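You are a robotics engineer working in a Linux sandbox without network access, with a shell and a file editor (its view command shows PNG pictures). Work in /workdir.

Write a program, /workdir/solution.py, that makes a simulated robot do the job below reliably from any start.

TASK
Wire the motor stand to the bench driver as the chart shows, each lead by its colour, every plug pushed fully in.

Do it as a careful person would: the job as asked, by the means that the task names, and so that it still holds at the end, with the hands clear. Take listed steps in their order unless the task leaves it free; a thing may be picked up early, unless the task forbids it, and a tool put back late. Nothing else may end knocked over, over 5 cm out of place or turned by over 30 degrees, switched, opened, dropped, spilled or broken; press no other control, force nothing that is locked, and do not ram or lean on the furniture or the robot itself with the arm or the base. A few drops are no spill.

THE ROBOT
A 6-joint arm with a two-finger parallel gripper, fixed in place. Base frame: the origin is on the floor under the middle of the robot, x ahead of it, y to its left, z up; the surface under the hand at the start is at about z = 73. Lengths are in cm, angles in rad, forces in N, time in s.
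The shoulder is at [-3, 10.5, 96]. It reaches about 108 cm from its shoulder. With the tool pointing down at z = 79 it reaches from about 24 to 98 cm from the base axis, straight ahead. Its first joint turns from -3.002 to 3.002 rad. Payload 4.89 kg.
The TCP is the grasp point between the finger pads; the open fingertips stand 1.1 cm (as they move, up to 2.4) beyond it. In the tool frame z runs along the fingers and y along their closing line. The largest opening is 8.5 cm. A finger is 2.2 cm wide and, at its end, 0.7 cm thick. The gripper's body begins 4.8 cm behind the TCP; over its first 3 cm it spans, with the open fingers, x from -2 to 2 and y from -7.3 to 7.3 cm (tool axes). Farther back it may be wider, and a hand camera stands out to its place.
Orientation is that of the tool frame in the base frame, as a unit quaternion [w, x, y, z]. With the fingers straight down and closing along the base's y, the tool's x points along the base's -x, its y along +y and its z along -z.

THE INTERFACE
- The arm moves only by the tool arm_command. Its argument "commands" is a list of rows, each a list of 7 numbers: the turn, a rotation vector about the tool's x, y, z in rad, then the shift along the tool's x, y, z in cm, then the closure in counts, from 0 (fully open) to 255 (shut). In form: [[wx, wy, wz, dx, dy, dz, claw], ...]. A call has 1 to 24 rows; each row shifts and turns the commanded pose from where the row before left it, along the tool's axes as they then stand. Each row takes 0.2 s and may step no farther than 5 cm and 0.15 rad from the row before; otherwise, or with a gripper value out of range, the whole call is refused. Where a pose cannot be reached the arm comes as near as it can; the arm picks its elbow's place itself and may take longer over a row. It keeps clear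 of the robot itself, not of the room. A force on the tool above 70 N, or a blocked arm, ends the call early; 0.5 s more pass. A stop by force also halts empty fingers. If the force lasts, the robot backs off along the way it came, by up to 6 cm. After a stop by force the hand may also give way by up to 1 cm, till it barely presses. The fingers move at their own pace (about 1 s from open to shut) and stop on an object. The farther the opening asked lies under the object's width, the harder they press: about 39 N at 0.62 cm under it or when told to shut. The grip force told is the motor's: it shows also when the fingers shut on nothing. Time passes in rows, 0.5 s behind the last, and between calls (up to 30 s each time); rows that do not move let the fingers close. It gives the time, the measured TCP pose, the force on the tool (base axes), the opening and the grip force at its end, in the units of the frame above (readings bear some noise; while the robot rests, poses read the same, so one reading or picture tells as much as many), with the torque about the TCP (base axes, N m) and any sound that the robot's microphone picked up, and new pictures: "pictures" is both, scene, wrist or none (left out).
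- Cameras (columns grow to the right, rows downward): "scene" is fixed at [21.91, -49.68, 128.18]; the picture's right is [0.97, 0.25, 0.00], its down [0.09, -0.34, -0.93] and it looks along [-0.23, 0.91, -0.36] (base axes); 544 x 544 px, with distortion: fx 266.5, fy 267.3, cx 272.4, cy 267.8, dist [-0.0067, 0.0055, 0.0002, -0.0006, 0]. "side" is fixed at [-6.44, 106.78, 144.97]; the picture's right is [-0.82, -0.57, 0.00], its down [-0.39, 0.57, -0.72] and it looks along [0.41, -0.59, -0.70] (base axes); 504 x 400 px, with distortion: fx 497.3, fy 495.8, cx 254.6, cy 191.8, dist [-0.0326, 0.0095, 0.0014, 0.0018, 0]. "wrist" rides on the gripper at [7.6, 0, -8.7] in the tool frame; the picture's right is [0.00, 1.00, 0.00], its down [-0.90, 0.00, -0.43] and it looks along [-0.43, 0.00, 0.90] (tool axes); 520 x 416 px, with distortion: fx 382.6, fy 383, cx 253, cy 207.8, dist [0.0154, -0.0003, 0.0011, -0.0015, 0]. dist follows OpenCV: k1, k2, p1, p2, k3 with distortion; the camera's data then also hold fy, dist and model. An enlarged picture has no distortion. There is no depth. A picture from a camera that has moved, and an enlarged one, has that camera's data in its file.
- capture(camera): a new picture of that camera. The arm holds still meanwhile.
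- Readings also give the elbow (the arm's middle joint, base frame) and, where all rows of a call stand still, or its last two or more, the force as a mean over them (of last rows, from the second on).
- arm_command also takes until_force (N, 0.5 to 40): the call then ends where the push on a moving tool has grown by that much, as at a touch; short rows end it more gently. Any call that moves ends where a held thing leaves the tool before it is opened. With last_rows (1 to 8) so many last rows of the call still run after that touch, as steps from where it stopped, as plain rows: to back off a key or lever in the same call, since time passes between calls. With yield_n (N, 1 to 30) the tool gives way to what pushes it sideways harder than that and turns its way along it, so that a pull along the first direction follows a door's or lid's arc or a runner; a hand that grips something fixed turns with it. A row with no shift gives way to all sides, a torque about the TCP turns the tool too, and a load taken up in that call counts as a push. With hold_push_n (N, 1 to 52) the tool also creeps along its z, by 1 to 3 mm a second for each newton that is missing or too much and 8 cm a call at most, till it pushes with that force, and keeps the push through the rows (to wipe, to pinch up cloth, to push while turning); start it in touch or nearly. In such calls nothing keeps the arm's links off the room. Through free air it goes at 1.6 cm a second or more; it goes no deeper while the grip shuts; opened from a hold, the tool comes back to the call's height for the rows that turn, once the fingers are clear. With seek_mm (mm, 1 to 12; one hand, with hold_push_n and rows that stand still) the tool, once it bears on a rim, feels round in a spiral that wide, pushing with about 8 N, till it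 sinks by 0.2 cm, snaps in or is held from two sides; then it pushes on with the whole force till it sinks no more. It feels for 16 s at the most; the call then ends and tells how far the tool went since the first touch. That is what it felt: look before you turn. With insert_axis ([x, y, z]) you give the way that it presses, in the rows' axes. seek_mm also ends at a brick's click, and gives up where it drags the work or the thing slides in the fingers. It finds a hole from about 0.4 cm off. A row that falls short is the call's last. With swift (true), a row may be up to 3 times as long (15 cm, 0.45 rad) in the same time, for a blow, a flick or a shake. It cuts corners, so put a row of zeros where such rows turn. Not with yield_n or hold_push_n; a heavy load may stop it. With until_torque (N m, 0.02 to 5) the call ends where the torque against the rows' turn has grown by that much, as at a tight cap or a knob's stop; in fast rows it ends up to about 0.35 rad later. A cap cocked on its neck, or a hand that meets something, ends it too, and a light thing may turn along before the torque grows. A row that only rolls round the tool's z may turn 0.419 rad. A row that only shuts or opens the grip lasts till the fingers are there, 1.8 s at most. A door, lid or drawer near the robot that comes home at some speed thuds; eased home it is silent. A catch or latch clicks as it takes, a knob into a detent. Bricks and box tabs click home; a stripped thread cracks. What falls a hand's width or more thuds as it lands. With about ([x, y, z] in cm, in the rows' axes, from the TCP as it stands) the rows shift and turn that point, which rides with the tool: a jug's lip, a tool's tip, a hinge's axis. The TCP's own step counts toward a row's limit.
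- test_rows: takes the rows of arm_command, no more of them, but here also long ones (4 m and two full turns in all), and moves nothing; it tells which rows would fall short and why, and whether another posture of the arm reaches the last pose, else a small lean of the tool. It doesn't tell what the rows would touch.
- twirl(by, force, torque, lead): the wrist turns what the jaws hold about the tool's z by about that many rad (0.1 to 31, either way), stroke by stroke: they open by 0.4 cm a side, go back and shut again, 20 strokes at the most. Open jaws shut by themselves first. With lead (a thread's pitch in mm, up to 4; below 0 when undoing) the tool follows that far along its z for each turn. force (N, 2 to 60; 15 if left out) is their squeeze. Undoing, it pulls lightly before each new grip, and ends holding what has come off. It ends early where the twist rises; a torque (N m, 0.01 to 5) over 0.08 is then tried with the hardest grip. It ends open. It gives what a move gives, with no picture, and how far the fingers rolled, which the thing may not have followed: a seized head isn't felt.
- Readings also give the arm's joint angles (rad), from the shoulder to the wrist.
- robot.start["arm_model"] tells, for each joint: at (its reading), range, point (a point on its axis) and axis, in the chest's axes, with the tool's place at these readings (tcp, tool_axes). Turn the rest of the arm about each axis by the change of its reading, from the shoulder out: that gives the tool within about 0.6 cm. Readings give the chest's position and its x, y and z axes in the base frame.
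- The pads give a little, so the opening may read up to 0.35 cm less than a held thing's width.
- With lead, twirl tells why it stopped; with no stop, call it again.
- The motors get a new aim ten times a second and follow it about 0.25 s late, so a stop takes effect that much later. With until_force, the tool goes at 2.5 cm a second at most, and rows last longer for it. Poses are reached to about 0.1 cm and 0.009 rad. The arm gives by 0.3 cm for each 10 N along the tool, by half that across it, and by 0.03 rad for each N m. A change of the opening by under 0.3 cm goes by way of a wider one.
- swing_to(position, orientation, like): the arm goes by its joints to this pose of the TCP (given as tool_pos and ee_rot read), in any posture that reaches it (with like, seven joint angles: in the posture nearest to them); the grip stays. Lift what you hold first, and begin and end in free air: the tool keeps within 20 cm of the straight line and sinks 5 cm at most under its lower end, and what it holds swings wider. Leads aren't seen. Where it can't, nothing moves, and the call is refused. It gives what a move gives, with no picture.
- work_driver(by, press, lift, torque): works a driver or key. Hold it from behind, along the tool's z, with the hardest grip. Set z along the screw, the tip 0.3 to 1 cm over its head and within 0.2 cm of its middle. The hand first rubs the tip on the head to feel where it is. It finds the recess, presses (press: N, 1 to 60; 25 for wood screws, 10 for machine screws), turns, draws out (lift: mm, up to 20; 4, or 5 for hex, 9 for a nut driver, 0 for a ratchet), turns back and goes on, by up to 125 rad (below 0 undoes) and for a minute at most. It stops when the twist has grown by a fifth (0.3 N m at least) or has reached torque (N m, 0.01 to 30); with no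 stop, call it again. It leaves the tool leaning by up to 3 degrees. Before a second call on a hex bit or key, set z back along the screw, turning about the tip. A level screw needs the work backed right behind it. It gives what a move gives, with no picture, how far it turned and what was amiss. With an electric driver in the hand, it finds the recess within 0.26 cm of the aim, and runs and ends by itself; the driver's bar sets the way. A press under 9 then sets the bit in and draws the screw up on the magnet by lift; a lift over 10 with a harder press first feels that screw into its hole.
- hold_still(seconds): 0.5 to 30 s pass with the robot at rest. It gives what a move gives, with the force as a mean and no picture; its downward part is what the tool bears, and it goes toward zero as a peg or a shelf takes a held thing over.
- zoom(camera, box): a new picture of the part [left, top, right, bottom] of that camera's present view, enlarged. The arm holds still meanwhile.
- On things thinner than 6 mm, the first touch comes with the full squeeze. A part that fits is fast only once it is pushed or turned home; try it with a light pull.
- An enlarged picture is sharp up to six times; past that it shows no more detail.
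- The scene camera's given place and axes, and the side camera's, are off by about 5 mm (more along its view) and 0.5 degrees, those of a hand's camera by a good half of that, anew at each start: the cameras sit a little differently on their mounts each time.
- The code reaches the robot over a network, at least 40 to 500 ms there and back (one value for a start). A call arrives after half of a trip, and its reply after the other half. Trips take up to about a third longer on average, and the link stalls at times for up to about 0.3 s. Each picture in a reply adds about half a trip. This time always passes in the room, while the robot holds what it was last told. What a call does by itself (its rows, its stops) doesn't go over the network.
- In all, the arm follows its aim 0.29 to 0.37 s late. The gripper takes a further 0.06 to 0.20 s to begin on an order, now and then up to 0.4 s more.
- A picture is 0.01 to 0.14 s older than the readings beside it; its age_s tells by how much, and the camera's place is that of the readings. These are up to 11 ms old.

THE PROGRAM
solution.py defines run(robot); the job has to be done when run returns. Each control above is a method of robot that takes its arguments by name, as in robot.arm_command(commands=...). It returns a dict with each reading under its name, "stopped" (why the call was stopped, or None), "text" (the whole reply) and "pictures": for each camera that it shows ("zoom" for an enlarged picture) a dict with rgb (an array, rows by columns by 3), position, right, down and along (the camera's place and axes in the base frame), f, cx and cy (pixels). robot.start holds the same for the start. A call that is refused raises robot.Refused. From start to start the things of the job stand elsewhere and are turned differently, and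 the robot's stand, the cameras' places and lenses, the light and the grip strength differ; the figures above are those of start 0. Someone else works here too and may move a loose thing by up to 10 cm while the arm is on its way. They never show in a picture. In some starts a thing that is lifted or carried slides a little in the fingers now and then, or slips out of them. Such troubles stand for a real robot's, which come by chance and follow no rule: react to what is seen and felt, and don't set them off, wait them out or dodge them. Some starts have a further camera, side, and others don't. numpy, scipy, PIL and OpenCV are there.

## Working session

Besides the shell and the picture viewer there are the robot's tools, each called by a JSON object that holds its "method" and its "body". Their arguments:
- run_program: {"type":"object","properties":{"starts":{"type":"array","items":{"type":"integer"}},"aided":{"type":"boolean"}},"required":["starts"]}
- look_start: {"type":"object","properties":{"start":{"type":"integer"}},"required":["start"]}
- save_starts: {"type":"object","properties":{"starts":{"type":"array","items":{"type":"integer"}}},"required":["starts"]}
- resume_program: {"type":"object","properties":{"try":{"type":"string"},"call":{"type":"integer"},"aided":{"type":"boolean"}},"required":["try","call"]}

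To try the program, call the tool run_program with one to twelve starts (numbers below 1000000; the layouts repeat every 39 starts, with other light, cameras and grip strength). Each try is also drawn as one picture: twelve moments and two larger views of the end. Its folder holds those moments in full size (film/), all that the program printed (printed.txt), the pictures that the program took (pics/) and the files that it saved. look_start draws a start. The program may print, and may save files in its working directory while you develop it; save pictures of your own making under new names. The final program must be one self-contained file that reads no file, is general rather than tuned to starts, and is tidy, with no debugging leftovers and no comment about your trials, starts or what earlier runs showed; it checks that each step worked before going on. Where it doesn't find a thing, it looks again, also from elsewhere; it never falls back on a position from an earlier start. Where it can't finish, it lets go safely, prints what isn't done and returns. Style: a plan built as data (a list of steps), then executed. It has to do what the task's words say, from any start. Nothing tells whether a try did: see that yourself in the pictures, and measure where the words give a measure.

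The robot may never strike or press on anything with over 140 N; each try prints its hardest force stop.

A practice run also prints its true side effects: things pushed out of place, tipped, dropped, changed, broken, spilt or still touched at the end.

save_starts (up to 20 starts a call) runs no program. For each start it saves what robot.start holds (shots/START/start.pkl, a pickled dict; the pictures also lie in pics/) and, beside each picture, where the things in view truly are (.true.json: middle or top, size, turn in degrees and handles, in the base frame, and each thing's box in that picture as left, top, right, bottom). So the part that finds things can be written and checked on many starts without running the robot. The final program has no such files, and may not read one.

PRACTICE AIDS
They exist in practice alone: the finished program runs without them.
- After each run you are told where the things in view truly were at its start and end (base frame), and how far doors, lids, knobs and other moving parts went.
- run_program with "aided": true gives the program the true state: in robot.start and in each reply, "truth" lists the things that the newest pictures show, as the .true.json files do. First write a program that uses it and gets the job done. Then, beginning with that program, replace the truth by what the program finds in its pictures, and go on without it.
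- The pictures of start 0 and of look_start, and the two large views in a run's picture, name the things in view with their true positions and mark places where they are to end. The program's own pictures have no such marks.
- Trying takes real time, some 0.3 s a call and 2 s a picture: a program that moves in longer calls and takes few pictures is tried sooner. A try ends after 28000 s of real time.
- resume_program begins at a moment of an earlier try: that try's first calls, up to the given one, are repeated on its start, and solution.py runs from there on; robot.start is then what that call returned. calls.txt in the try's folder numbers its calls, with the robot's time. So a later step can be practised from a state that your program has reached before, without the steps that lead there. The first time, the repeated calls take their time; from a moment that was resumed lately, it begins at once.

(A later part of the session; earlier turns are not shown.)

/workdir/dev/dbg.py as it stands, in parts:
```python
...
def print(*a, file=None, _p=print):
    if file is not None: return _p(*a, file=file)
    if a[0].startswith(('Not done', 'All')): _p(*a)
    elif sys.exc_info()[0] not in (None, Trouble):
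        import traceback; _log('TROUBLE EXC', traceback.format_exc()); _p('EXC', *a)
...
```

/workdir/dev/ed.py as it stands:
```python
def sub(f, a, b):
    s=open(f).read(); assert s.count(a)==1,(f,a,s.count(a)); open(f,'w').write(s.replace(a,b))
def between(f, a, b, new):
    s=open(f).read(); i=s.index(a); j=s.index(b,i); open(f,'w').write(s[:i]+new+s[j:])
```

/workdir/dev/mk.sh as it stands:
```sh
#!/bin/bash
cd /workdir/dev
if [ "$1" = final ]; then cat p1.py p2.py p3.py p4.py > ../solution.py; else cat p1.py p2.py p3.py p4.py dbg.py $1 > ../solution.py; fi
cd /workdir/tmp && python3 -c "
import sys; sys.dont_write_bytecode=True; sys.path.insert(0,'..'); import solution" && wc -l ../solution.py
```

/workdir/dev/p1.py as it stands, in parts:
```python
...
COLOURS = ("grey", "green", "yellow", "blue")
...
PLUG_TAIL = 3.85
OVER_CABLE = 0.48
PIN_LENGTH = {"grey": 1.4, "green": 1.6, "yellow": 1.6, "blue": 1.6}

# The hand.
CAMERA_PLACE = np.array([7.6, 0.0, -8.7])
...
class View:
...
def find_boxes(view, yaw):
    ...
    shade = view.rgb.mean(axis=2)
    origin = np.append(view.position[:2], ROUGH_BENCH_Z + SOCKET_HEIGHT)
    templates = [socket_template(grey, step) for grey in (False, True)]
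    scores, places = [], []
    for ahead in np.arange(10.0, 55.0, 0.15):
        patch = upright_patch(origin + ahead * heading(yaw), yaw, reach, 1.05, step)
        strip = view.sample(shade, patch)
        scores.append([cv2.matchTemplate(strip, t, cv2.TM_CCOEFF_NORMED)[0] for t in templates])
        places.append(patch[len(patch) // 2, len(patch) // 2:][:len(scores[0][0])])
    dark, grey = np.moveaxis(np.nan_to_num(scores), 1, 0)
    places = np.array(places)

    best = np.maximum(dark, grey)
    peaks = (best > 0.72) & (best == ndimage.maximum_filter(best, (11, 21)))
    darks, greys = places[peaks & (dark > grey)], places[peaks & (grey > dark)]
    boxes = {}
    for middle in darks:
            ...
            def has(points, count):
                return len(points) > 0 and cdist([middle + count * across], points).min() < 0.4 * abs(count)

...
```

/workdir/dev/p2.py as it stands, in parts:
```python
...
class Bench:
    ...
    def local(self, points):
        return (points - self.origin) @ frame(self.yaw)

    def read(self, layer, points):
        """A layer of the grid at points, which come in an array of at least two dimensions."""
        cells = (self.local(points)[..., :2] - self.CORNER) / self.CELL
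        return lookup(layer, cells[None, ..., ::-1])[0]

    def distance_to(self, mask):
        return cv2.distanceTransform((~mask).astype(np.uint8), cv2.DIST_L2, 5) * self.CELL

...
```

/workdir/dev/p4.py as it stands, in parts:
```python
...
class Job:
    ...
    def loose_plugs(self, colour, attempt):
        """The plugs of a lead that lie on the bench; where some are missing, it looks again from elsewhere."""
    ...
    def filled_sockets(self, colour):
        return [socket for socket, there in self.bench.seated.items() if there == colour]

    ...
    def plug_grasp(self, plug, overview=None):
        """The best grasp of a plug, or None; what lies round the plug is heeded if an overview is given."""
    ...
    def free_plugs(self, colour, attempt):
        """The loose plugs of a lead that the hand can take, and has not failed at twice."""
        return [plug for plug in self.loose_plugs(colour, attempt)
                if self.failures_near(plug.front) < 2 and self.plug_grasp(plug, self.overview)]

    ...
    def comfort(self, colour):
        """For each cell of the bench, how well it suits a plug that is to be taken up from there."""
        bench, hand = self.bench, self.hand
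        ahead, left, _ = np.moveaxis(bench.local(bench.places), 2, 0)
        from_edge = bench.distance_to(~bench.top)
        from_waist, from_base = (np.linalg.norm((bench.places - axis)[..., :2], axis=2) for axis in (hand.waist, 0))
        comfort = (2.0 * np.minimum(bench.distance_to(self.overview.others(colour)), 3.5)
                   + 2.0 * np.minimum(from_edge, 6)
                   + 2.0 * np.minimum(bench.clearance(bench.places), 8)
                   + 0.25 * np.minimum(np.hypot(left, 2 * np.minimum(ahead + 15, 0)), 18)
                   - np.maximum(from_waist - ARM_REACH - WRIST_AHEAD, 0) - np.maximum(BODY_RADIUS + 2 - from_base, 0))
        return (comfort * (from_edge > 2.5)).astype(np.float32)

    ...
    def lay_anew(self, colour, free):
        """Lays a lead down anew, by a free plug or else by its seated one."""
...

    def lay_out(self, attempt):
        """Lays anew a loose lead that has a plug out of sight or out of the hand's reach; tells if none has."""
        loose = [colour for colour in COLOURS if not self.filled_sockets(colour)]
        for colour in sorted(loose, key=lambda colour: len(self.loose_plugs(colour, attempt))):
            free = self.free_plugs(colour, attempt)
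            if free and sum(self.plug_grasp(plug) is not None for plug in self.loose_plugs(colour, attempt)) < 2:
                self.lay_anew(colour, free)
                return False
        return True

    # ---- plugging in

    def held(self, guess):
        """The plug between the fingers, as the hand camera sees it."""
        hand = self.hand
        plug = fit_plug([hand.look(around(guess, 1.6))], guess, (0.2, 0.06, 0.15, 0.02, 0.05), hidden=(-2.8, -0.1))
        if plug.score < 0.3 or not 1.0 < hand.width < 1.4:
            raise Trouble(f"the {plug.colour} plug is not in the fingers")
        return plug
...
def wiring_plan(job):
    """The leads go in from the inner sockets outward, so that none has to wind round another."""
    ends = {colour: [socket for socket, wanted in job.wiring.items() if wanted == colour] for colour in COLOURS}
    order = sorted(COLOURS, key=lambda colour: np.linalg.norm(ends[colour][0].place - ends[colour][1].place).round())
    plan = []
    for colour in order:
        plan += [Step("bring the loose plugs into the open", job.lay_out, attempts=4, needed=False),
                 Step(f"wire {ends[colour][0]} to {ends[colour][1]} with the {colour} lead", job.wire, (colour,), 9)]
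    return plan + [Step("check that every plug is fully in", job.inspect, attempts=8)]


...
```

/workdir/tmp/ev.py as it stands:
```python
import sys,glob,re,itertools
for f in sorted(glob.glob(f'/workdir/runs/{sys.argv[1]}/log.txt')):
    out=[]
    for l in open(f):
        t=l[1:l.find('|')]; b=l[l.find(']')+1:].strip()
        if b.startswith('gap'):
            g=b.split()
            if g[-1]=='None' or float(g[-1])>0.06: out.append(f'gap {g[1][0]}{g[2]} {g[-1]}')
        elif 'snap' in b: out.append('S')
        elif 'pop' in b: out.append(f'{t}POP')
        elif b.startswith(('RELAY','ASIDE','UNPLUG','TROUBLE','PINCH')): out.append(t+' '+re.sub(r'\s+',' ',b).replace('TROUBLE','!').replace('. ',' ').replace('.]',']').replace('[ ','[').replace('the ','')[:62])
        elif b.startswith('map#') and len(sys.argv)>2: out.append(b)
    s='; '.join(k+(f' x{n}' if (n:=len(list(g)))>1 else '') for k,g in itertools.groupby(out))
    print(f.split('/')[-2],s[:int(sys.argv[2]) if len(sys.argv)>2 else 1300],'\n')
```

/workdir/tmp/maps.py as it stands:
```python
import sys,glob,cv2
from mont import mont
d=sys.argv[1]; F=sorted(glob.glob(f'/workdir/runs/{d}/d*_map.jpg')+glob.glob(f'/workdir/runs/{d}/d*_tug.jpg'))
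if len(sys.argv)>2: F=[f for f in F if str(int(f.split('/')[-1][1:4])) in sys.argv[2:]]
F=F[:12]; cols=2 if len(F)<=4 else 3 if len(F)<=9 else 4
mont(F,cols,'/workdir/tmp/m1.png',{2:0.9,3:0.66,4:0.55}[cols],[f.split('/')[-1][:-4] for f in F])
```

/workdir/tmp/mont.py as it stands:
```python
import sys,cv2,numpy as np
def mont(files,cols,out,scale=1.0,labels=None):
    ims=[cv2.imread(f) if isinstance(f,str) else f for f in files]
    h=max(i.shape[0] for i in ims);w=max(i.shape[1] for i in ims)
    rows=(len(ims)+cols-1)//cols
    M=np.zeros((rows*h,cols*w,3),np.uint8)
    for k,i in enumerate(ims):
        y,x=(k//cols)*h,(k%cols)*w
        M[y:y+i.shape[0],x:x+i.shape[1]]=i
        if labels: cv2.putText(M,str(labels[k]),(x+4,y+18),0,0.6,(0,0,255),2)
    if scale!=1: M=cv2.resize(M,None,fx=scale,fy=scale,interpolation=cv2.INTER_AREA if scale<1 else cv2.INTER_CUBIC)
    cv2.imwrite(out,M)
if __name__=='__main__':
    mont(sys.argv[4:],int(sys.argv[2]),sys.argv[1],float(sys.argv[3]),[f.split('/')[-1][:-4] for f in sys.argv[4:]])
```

```bash
cd /workdir/tmp; python3 ev.py '025_*'; grep -h "peak MB" ../runs/025_*/log.txt | awk '{printf "%s ", $NF}'; echo; grep -v "stop \[" ../runs/025_start169/log.txt | grep -v "pressed\|cal " | cut -c1-165
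```

```text
025_start158 48 RELAY grey from [-9 -28] landing [-9 18] rest [-10 -20] 0.6s; 138 RELAY green from [-4 -21] landing [-12 13] rest [-13 -25] 0.6s; S x8 

025_start161 51 RELAY green from [-2 -22] landing [-17 18] rest [-10 -20] 0.7s; S x4; gap dU 0.37; S x3; gap dV 0.3; S 

025_start165 S x5; gap dU 0.1; S x3 

025_start166 S x8 

025_start167 S x8 

025_start169 S x2; 172 ASIDE green [-4 17]; S x2; 340 RELAY yellow from [-2 -32] landing [-15 16] rest [-8 -22] 1.4s; 447 ! lead caught; 482 ASIDE yellow [-16 -0]; 533 ASIDE yellow [-5 -12]; 549 ! plug slipped out; 595 ! lead caught; 624 ASIDE yellow [-7 -10]; 646 ! lead caught; 704 ! lead caught; 742 RELAY yellow from [-19 -26] landing [-17 18] rest [-10 -20] 0.; S; 935 RELAY blue from [-15 -30] landing [-17 17] rest [-18 -21] 1.0s; S x2; gap sA 0.07; S 

025_start170 56 RELAY green from [-6 -28] landing [-15 18] rest [-8 -20] 0.8s; S x2; gap sANGLE 0.07; S x6 

025_start172 59 RELAY green from [0 -25] landing [-8 13] rest [-5 -25] 0.7s; S x8 

025_start174 59 RELAY green from [-4 22] landing [-9 -16] rest [-14 22] 0.6s; S x3; gap dW 0.08; S; 429 ASIDE yellow [-9 4]; 439 ! fingers land on something; 473 ! fingers land on something; 495 RELAY yellow from [-1 -32] landing [-17 17] rest [-10 -21] 1.3; S x4 

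025_start175 S x2; 182 ASIDE green [-3 -19]; 230 ASIDE green [-4 18]; S x6 

377 378 377 377 378 387 377 378 378 378 
[33|67] map#1 grey[-17,-19] grey[-13,21] gree[-6,-21] gree[-4,19]o yell[-3,-32] yell[-10,8]X blue[-15,-31] blue[-7,9]o
[44|78]   fit#2 grey moved [ 0.02 -0.04 -0.08] z 0.62 yaw -1.67 pitch 0.01 score 0.43
[53|84]   seize [0.1  0.03 0.09] z 75.42 lean 0.00 roll 0.00 yaw -1.67 open 2.10 width 1.21
[70|115]   fit#3 grey moved [ 0.09  0.01 -0.11] z 6.90 yaw 0.00 pitch 0.02 score 0.45
[89|141]   fit#4 grey moved [0.22 0.02 0.01] z 4.00 yaw 0.00 pitch -0.01 score 0.40
[89|141]   gap stand ANGLE -0.02
[99|151] map#5 grey[-13,20] gree[-4,19]o gree[-6,-21] yell[-3,-32] yell[-10,8]X blue[-15,-31] blue[-7,9]o
[108|159]   fit#6 grey moved [ 0.07  0.02 -0.13] z 0.57 yaw 0.97 pitch -0.00 score 0.40
[118|165]   seize [ 0.02 -0.02  0.11] z 75.44 lean 0.00 roll 0.00 yaw 0.97 open 2.10 width 1.18
[136|198]   fit#7 grey moved [ 0.06  0.02 -0.06] z 7.05 yaw 0.01 pitch 0.03 score 0.45
[153|219]   fit#8 grey moved [0.22 0.02 0.01] z 4.01 yaw -0.00 pitch -0.02 score 0.43
[153|219]   gap driver ANGLE -0.02
[162|227] map#9 gree[-4,19]o gree[-6,-21] yell[-3,-32] yell[-10,8]X blue[-15,-31] blue[-7,9]o
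[172|235]   fit#10 green moved [ 0.1   0.02 -0.2 ] z 0.50 yaw 1.64 pitch -0.01 score 0.72
[172|235] ASIDE green [-4. 17.]
[180|239]   seize [0.03 0.09 0.09] z 75.60 lean -0.20 roll 0.00 yaw 1.64 open 2.10 width 1.20
[195|254]   put at [-8. 16.]
[205|270] map#11 gree[-7,-23] gree[-8,17] yell[-3,-32] yell[-10,8]X blue[-15,-31] blue[-7,9]oh
[215|281]   fit#12 green moved [ 0.06 -0.   -0.24] z 0.46 yaw 1.95 pitch -0.01 score 0.72
[223|286]   seize [ 0.06 -0.07  0.09] z 75.42 lean 0.00 roll 0.00 yaw 1.95 open 2.10 width 1.20
[239|320]   fit#13 green moved [ 0.1   0.02 -0.05] z 7.06 yaw 0.01 pitch 0.03 score 0.69
[258|350]   fit#14 green moved [0.22 0.02 0.  ] z 4.01 yaw -0.00 pitch 0.00 score 0.80
[258|350]   gap driver W -0.02
[267|361] map#15 gree[-7,-18] yell[-3,-32] yell[-10,8]X blue[-15,-31] blue[-7,9]on
[278|373]   fit#16 green moved [ 0.11 -0.02 -0.27] z 0.43 yaw -1.77 pitch 0.01 score 0.72
[287|380]   seize [0.1  0.08 0.06] z 75.62 lean 0.00 roll 0.14 yaw -1.77 open 2.10 width 1.23
[303|421]   fit#17 green moved [ 0.11  0.03 -0.07] z 7.03 yaw 0.00 pitch 0.02 score 0.69
[321|452]   fit#18 green moved [ 0.21  0.02 -0.  ] z 3.99 yaw 0.00 pitch 0.00 score 0.80
[321|452]   gap stand A -0.01
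[330|462] map#19 yell[-2,-34] yell[-9,7]X blue[-15,-32] blue[-7,8]oh
[340|473]   fit#20 yellow moved [ 0.02  0.   -0.13] z 0.57 yaw -1.49 pitch -0.00 score 0.73
[340|475] RELAY yellow from [ -2. -32.] landing [-15.  16.] rest [ -8. -22.] 1.4s
[350|482]   seize [ 0.01 -0.01  0.1 ] z 75.43 lean 0.00 roll 0.00 yaw -1.49 open 2.10 width 1.23
[420|627] map#21 yell[-15,2]h yell[-8,-24] blue[-15,-33] blue[-8,6]oh
[430|637]   fit#22 yellow moved [ 0.01 -0.01 -0.16] z 0.54 yaw 1.69 pitch 0.00 score 0.74
[438|647]   seize [-0.11  0.07 -0.  ] z 75.81 lean 0.00 roll 0.00 yaw 1.69 open 2.10 width 1.19
[447|665] TROUBLE the lead caught
[472|702] map#23 yell[-16,2]h yell[-7,-25] blue[-15,-33] blue[-8,6]oh
[482|709]   fit#24 yellow moved [-0.12 -0.02  0.01] z 0.71 yaw 1.89 pitch -0.02 score 0.66
[482|709] ASIDE yellow [-16.  -0.]
[492|720]   seize [ 0.01 -0.15  0.06] z 75.87 lean 0.00 roll 0.00 yaw 1.89 open 2.10 width 1.20
[514|771]   put at [-18. -26.]
[524|780] map#25 yell[-20,-28] yell[-4,-12]on blue[-15,-33]h blue[-8,6]h
[533|788]   fit#26 yellow moved [-0.06 -0.    0.07] z 0.77 yaw 2.53 pitch 0.33 score 0.55
[533|788] ASIDE yellow [ -5. -12.]
[547|796]   seize [ 0.1   0.02 -0.14] z 75.71 lean 0.00 roll -0.14 yaw 2.53 open 2.10 width 1.20
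[549|800] TROUBLE the plug slipped out
[565|813] map#27 yell[-20,-28] yell[-8,-9]onh blue[-15,-33]h blue[-8,6]h
[576|823]   fit#28 yellow moved [ 0.03 -0.01 -0.14] z 0.56 yaw -0.46 pitch -0.01 score 0.57
[589|840]   seize [0.11 0.01 0.01] z 75.82 lean 0.00 roll 0.00 yaw -0.46 open 2.10 width 1.20
[595|854] TROUBLE the lead caught
[616|883] map#29 yell[-20,-28] yell[-6,-11]oh blue[-8,7]h blue[-15,-32]h
[624|892]   fit#30 yellow moved [ 0.   -0.05  0.48] z 1.18 yaw 2.68 pitch 0.30 score 0.67
[624|892] ASIDE yellow [ -7. -10.]
[642|915]   seize [ 0.15 -0.02 -0.02] z 75.80 lean -0.20 roll 0.00 yaw 2.68 open 2.10 width 1.19
[646|925] TROUBLE the lead caught
[668|951] map#31 yell[-18,-27]h yell[-9,-9]oh blue[-15,-32] blue[-8,7]h
[680|960]   fit#32 yellow moved [ 0.13 -0.01 -0.13] z 0.57 yaw -0.45 pitch -0.04 score 0.68
[694|975]   seize [-0.06  0.06  0.06] z 75.87 lean 0.00 roll 0.00 yaw -0.45 open 2.10 width 1.20
[704|1002] TROUBLE the lead caught
[728|1042] map#33 yell[-6,-10] yell[-20,-26] blue[-8,7]h blue[-15,-32]h
[742|1051]   fit#34 yellow moved [-0.07 -0.01 -0.14] z 0.56 yaw 0.49 pitch 0.03 score 0.72
[742|1052] RELAY yellow from [-19. -26.] landing [-17.  18.] rest [-10. -20.] 0.6s
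[756|1058]   seize [0.04 0.06 0.1 ] z 75.43 lean 0.00 roll 0.00 yaw 0.49 open 2.10 width 1.21
[823|1157] map#35 yell[-19,8] yell[-12,-19] blue[-15,-32] blue[-8,7]h
[836|1167]   fit#36 yellow moved [0.11 0.01 0.  ] z 0.70 yaw 0.78 pitch 0.03 score 0.71
[850|1175]   seize [-0.05  0.05  0.11] z 75.44 lean 0.00 roll 0.00 yaw 0.78 open 2.10 width 1.21
[866|1207]   fit#37 yellow moved [ 0.01  0.02 -0.21] z 6.75 yaw 0.00 pitch 0.00 score 0.71
[891|1240]   fit#38 yellow moved [ 0.23 -0.   -0.  ] z 4.00 yaw -0.00 pitch 0.01 score 0.83
[891|1240]   gap driver U -0.03
[918|1261] map#39 yell[-15,-13] blue[-15,-32]
[935|1273]   fit#40 blue moved [ 0.03 -0.02 -0.12] z 0.58 yaw -1.37 pitch -0.01 score 0.66
[935|1274] RELAY blue from [-15. -30.] landing [-17.  17.] rest [-18. -21.] 1.0s
[944|1279]   seize [-0.03  0.03  0.08] z 75.41 lean 0.00 roll 0.00 yaw -1.37 open 2.10 width 1.19
[1013|1403] map#41 yell[-15,-12] blue[-18,-23] blue[-18,18]
[1022|1410]   fit#42 blue moved [ 0.05 -0.   -0.18] z 0.52 yaw 1.56 pitch -0.01 score 0.67
[1031|1416]   seize [ 0.11 -0.08  0.09] z 75.42 lean 0.00 roll 0.00 yaw 1.56 open 2.10 width 1.19
[1047|1450]   fit#43 blue moved [ 0.06  0.03 -0.08] z 7.01 yaw 0.01 pitch 0.03 score 0.65
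[1075|1509]   fit#44 blue moved [0.23 0.03 0.  ] z 4.01 yaw -0.01 pitch -0.00 score 0.73
[1075|1512]   gap driver V -0.03
[1088|1532] map#45 yell[-16,-12] blue[-18,-18]
[1104|1549]   fit#46 blue moved [ 0.02 -0.02 -0.15] z 0.55 yaw -1.16 pitch -0.05 score 0.66
[1114|1556]   seize [-0.03 -0.04  0.11] z 75.44 lean 0.00 roll 0.00 yaw -1.16 open 2.10 width 1.18
[1130|1589]   fit#47 blue moved [-0.06  0.02  0.15] z 7.11 yaw -0.00 pitch 0.03 score 0.65
[1149|1620]   fit#48 blue moved [0.23 0.02 0.  ] z 4.00 yaw -0.00 pitch 0.00 score 0.74
[1149|1620]   gap stand C -0.03
[1151|1623]   fit#49 blue moved [0.22 0.02 0.  ] z 4.00 yaw -0.00 pitch 0.01 score 0.74
[1151|1623]   gap stand C -0.02
[1154|1625]   fit#50 green moved [ 0.13  0.04 -0.01] z 3.99 yaw 0.00 pitch 0.01 score 0.78
[1154|1625]   gap stand A 0.07
[1164|1635]   seize [-0.1  -0.02 -0.03] z 78.73 lean -0.00 roll 0.00 yaw 0.00 open 2.10 width 1.27
[1173|1645]   fit#51 green moved [ 0.24  0.   -0.  ] z 3.99 yaw 0.00 pitch 0.00 score 0.80
[1173|1645]   gap stand A -0.04
[1176|1648]   fit#52 grey moved [0.21 0.01 0.  ] z 4.00 yaw 0.00 pitch -0.01 score 0.37
[1176|1648]   gap stand ANGLE -0.01
[1178|1651]   fit#53 grey moved [0.2  0.01 0.  ] z 4.01 yaw -0.00 pitch -0.02 score 0.40
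[1178|1651]   gap driver ANGLE -0.0
[1180|1654]   fit#54 green moved [ 0.21  0.01 -0.  ] z 4.00 yaw 0.00 pitch -0.00 score 0.80
[1180|1654]   gap driver W -0.01
[1183|1656]   fit#55 blue moved [0.2  0.01 0.  ] z 4.01 yaw -0.00 pitch 0.00 score 0.72
[1183|1656]   gap driver V -0.0
[1185|1659]   fit#56 yellow moved [ 0.22  0.04 -0.  ] z 4.00 yaw -0.01 pitch -0.00 score 0.81
[1185|1659]   gap driver U -0.02
[1194|1667] map#57 yell[-12,-12]
[1202|1674]   fit#58 yellow moved [ 0.12  0.01 -0.2 ] z 0.50 yaw -3.13 pitch 0.02 score 0.72
[1214|1687]   seize [-0.05 -0.03  0.12] z 75.45 lean 0.00 roll 0.00 yaw 3.15 open 2.10 width 1.19
[1231|1738]   fit#59 yellow moved [ 0.14  0.02 -0.06] z 7.07 yaw 0.01 pitch 0.01 score 0.68
[1255|1791]   fit#60 yellow moved [ 0.2   0.02 -0.  ] z 3.99 yaw 0.00 pitch -0.00 score 0.79
[1255|1791]   gap stand B -0.0
[1257|1793]   fit#61 blue moved [ 0.2   0.01 -0.  ] z 3.99 yaw 0.00 pitch 0.01 score 0.74
[1257|1793]   gap stand C 0.0
[1259|1795]   fit#62 yellow moved [ 0.21 -0.   -0.  ] z 3.99 yaw 0.01 pitch 0.01 score 0.79
[1259|1795]   gap stand B -0.01
[1261|1797]   fit#63 green moved [0.21 0.02 0.  ] z 4.00 yaw 0.00 pitch 0.00 score 0.77
[1261|1797]   gap stand A -0.01
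[1263|1799]   fit#64 grey moved [0.21 0.   0.01] z 4.00 yaw 0.00 pitch -0.02 score 0.38
[1263|1799]   gap stand ANGLE -0.01
[1266|1801]   fit#65 grey moved [0.2  0.02 0.  ] z 4.01 yaw -0.00 pitch -0.01 score 0.38
[1266|1802]   gap driver ANGLE -0.0
[1268|1803]   fit#66 green moved [ 0.2   0.01 -0.  ] z 4.00 yaw 0.00 pitch 0.00 score 0.80
[1268|1804]   gap driver W 0.0
[1270|1806]   fit#67 blue moved [ 0.22  0.01 -0.  ] z 4.00 yaw 0.01 pitch 0.00 score 0.72
[1270|1806]   gap driver V -0.02
[1272|1808]   fit#68 yellow moved [0.23 0.   0.  ] z 4.01 yaw 0.01 pitch 0.01 score 0.81
[1272|1808]   gap driver U -0.03
[1276|1811] end; peak MB 387
```

```bash
cd /workdir/tmp; python3 maps.py 025_start169 19 21 23 25 27 29; grep -B7 -A6 "gap driver [UV] 0.3" ../runs/025_start161/log.txt | sed -E 's/stopped in row ([0-9]+): (.{22}).*(\[.*\])$/row \1 \2 \3/' | cut -c1-170
```

```text
[418|614]    stop [31.92 69.   75.41] F [0.1 0.8 0.1] w 2.12 row 12 the force on the tool  []
[419|615]   seize [-0.1   0.03  0.08] z 75.44 lean 0.00 roll 0.00 yaw 1.51 open 2.10 width 1.18
[434|647]   fit#21 yellow moved [ 0.04  0.04 -0.07] z 6.95 yaw 0.01 pitch 0.01 score 0.70
[450|671]    stop [42.45 70.46 79.1 ] F [-7.77  0.51 -0.38] w 1.18 row 3 it sank and bears agai []
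[452|673]    stop [42.54 70.49 79.07] F [-1.9 -0.9 -1. ] w 1.18 row 8 the force on the tool  []
[457|678]   pressed [0.22 0.06]
[459|681]   fit#22 yellow moved [-0.17 -0.   -0.  ] z 3.99 yaw 0.00 pitch 0.01 score 0.82
[459|681]   gap driver U 0.37
[468|686]   seize [ 0.04 -0.04 -0.13] z 78.66 lean -0.00 roll 0.00 yaw 0.00 open 2.10 width 1.21
[471|689]    stop [42.7  70.5  78.64] F [-1.4 -1.4  0.5] w 1.21 row 11 the force on the tool  ['heard: snap']
[476|693]   pressed [0.67 0.  ]
[478|696]   fit#23 yellow moved [ 0.29 -0.   -0.  ] z 3.99 yaw 0.00 pitch 0.00 score 0.84
[478|696]   gap driver U -0.09
[487|704] map#24 yell[-15,-15] blue[-22,-24] blue[-20,17]
--
[627|885]    stop [24.18 68.1  75.4 ] F [ 0.4 -1.2  0.3] w 2.14 row 12 the force on the tool  []
[628|887]   seize [-0.    0.13  0.06] z 75.42 lean 0.00 roll 0.00 yaw 1.50 open 2.10 width 1.21
[645|917]   fit#34 blue moved [ 0.06  0.04 -0.1 ] z 6.93 yaw 0.01 pitch 0.03 score 0.65
[662|946]    stop [42.57 66.98 79.09] F [-7.78  0.75 -0.4 ] w 1.21 row 3 it sank and bears agai []
[664|950]    stop [42.67 66.97 79.05] F [ 0.   0.3 -2.1] w 1.21 row 9 the force on the tool  []
[670|955]   pressed [0.34 0.07]
[672|958]   fit#35 blue moved [-0.1  -0.03 -0.  ] z 3.99 yaw 0.01 pitch 0.01 score 0.77
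[672|958]   gap driver V 0.3
[681|963]   seize [-0.06  0.01  0.09] z 78.88 lean -0.00 roll 0.00 yaw 0.00 open 2.10 width 1.20
[684|967]    stop [42.66 67.02 78.87] F [-1.7 -1.7  0.1] w 1.2 row 11 the force on the tool  ['heard: snap']
[689|971]   pressed [0.57 0.14]
[691|973]   fit#36 blue moved [ 0.27 -0.01 -0.  ] z 3.99 yaw 0.00 pitch -0.00 score 0.76
[691|974]   gap driver V -0.07
[694|976]   fit#37 blue moved [0.18 0.01 0.01] z 4.01 yaw 0.00 pitch -0.01 score 0.74
```

View /workdir/tmp/m1.png

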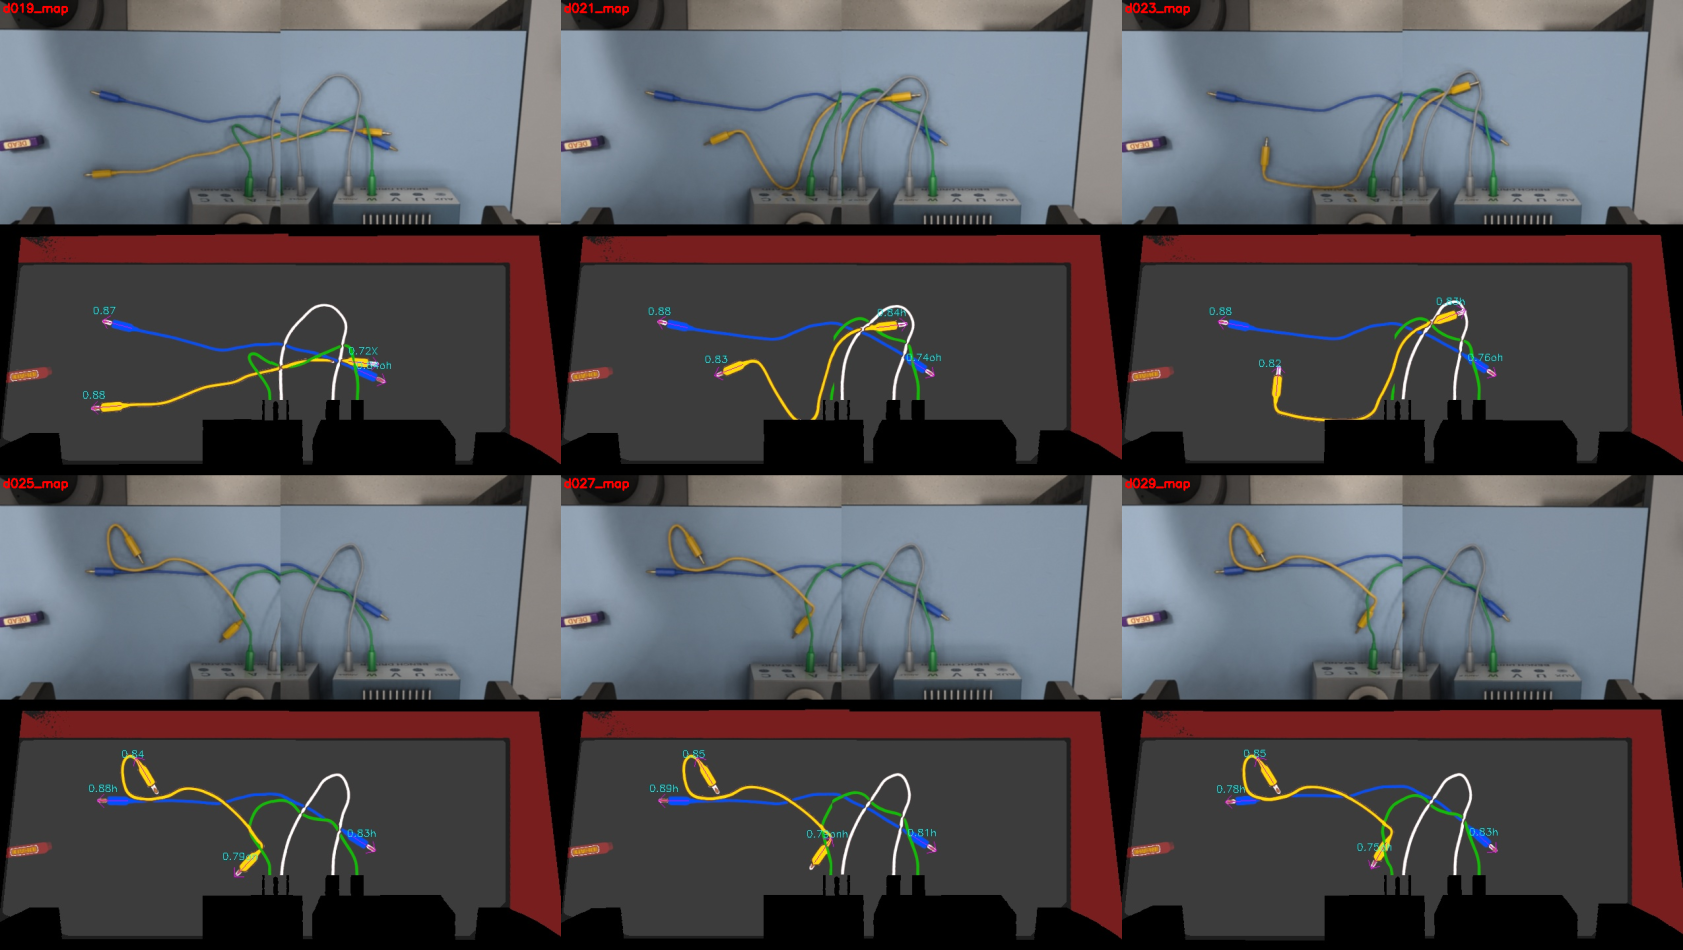

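```bash
cd /workdir/tmp; cat > zone.py <<'E'
import re,glob
rows=[]
for d in sorted(glob.glob('/workdir/runs/018_*')+glob.glob('/workdir/runs/022_*')+glob.glob('/workdir/runs/025_*')):
    L=open(d+'/log.txt').read().split('\n'); n=int(d.split('start')[1])
    k=next(i for i,l in enumerate(L) if 'gap ' in l)
    m=[l for l in L[:k] if 'map#' in l][-1]
    P=[(c,int(a),int(b),t) for c,a,b,t in re.findall(r'(\w{4})\[(-?\d+),(-?\d+)\](\w*)',m) if c!='grey' and abs(int(b))<=13]
    ev=[re.sub(r'\[.*?\] *','',l,1)[:12] for l in L[k:] if re.search('RELAY|ASIDE|TROUBLE',l)]
    rows.append((n%39,n,P,ev))
for r in sorted(rows): print(r[0],r[1],' '.join(f'{c}({a},{b}){t}' for c,a,b,t in r[2]),'|',';'.join(r[3]))
E
python3 zone.py
```

```text
1 1 yell(-16,12) | 
2 158  | 
5 161 yell(-12,13) | 
6 6 yell(-16,12)h | 
7 7 gree(-5,12) yell(-9,6) blue(-17,7) | TROUBLE the ;TROUBLE the ;RELAY yellow
8 8 blue(-20,11) | TROUBLE the 
9 165 yell(-13,11) | 
10 166 yell(-18,7)h | 
11 167 gree(-9,13) yell(-16,10)h blue(-20,12)h | 
12 5004  | 
13 169 yell(-10,8)X blue(-7,9)o | ASIDE green ;RELAY yellow;TROUBLE the ;ASIDE yellow;ASIDE yellow;TROUBLE the ;TROUBLE the ;ASIDE yellow;TROUBLE the ;TROUBLE the ;RELAY yellow;RELAY blue f
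14 170 yell(-18,10) | 
14 5045 yell(-18,9) | 
15 15 gree(-12,12)h | 
16 172 yell(-18,9)h | 
17 5009  | 
18 174 yell(-9,6) | ASIDE yellow;TROUBLE the ;TROUBLE the ;RELAY yellow
19 175 blue(-20,9) | ASIDE green ;ASIDE green 
19 5011 blue(-20,9) | ASIDE green ;ASIDE green 
22 22 yell(-8,6)h blue(-22,13) | RELAY yellow
22 5014 yell(-8,6)h blue(-22,13) | TROUBLE the ;TROUBLE the ;RELAY yellow
22 5053 yell(-8,6)h blue(-22,13) | TROUBLE the ;RELAY yellow
24 24 blue(-20,10) | RELAY yellow;RELAY yellow;RELAY yellow;RELAY yellow;RELAY yellow;RELAY yellow;RELAY yellow;RELAY yellow;RELAY yellow;ASIDE blue [;TROUBLE neit;TROUBLE neit;TROUBLE the ;TROUBLE neit;TROUBLE neit;TROUBLE neit;TROUBLE the ;TROUBLE the ;TROUBLE the ;RELAY yellow;RELAY yellow;RELAY yellow;RELAY yellow;RELAY yellow;RELAY yellow;RELAY yellow;RELAY yellow;RELAY yellow;TROUBLE neit;TROUBLE the ;TROUBLE neit;TROUBLE neit;TROUBLE the ;TROUBLE the ;TROUBLE the ;TROUBLE the ;TROUBLE neit;RELAY yellow;RELAY yellow;RELAY yellow;RELAY yellow;RELAY yellow;RELAY yellow;RELAY yellow;RELAY yellow;RELAY yellow
24 24 blue(-17,4) | TROUBLE the ;TROUBLE the ;RELAY blue f
24 5055 blue(-18,9) | ASIDE grey [
25 5017  | 
26 5057 gree(-11,11)h | 
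28 5020 gree(-18,0) yell(-16,13) | 
30 30 yell(-14,10)h | 
33 33 yell(-13,9) | TROUBLE the ;ASIDE yellow
36 36 yell(-8,-1) | TROUBLE the ;TROUBLE the ;RELAY green ;TROUBLE the ;RELAY green 
38 5030 blue(-13,7)h | /workdir/tmp/zone.py:8: DeprecationWarning: 'count' is passed as positional argument
  ev=[re.sub(r'\[.*?\] *','',l,1)[:12] for l in L[k:] if re.search('RELAY|ASIDE|TROUBLE',l)]
```

```bash
cd /workdir/dev; mkdir -p bak25; cp p?.py bak25/; python3 - <<'E'
from ed import *
sub('p1.py',"[:len(scores[0][0])])","[:len(scores[0][0])].copy())")
sub('p1.py','''OVER_CABLE = 0.48
''','''OVER_CABLE = 0.48
# How far the loops of the wired leads reach over the bench: back from the sockets, and to either side.
LOOP_REACH = (20.0, 12.0)
''')
sub('p2.py','''    def distance_to(self, mask):''','''    def beyond_loops(self, points):
        """Under 1 where the wired leads come to lie, and more the farther off."""
        return np.linalg.norm(self.local(points)[..., :2] / LOOP_REACH, axis=-1)

    def distance_to(self, mask):''')
sub('p4.py','''        ahead, left, _ = np.moveaxis(bench.local(bench.places), 2, 0)
''','')
sub('p4.py','0.25 * np.minimum(np.hypot(left, 2 * np.minimum(ahead + 15, 0)), 18)','6.0 * np.clip(bench.beyond_loops(bench.places) - 0.5, 0, 1)')
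between('p4.py','    def lay_out(self, attempt):','    # ---- plugging in','''    def lies_well(self, plug, next_colour):
        """Tells whether the hand reaches a plug, and the first leads to be wired will not come to lie on it."""
        to_be_buried = not self.bench.seated and plug.colour != next_colour and self.bench.beyond_loops(plug.front) < 1
        return not to_be_buried and self.plug_grasp(plug) is not None

    def lay_out(self, next_colour, attempt):
        """Lays anew a loose lead that has a plug out of sight or badly placed; tells if none has."""
        loose = [colour for colour in COLOURS if not self.filled_sockets(colour)]
        for colour in sorted(loose, key=lambda colour: len(self.loose_plugs(colour, attempt))):
            free = self.free_plugs(colour, attempt)
            if free and sum(self.lies_well(plug, next_colour) for plug in self.loose_plugs(colour, attempt)) < 2:
                self.lay_anew(colour, free)
                return False
        return True

''')
sub('p4.py','job.lay_out, attempts=4, needed=False)','job.lay_out, (colour,), 5, needed=False)')
E
./mk.sh; sed -i 's/S x/S x/' ../tmp/ev.py; python3 -c "print([195+k for k in (7,13,18,22,36,24,38,28,33,20,29,21)])"
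```

```text
1525 ../solution.py
[202, 208, 213, 217, 231, 219, 233, 223, 228, 215, 224, 216]
```

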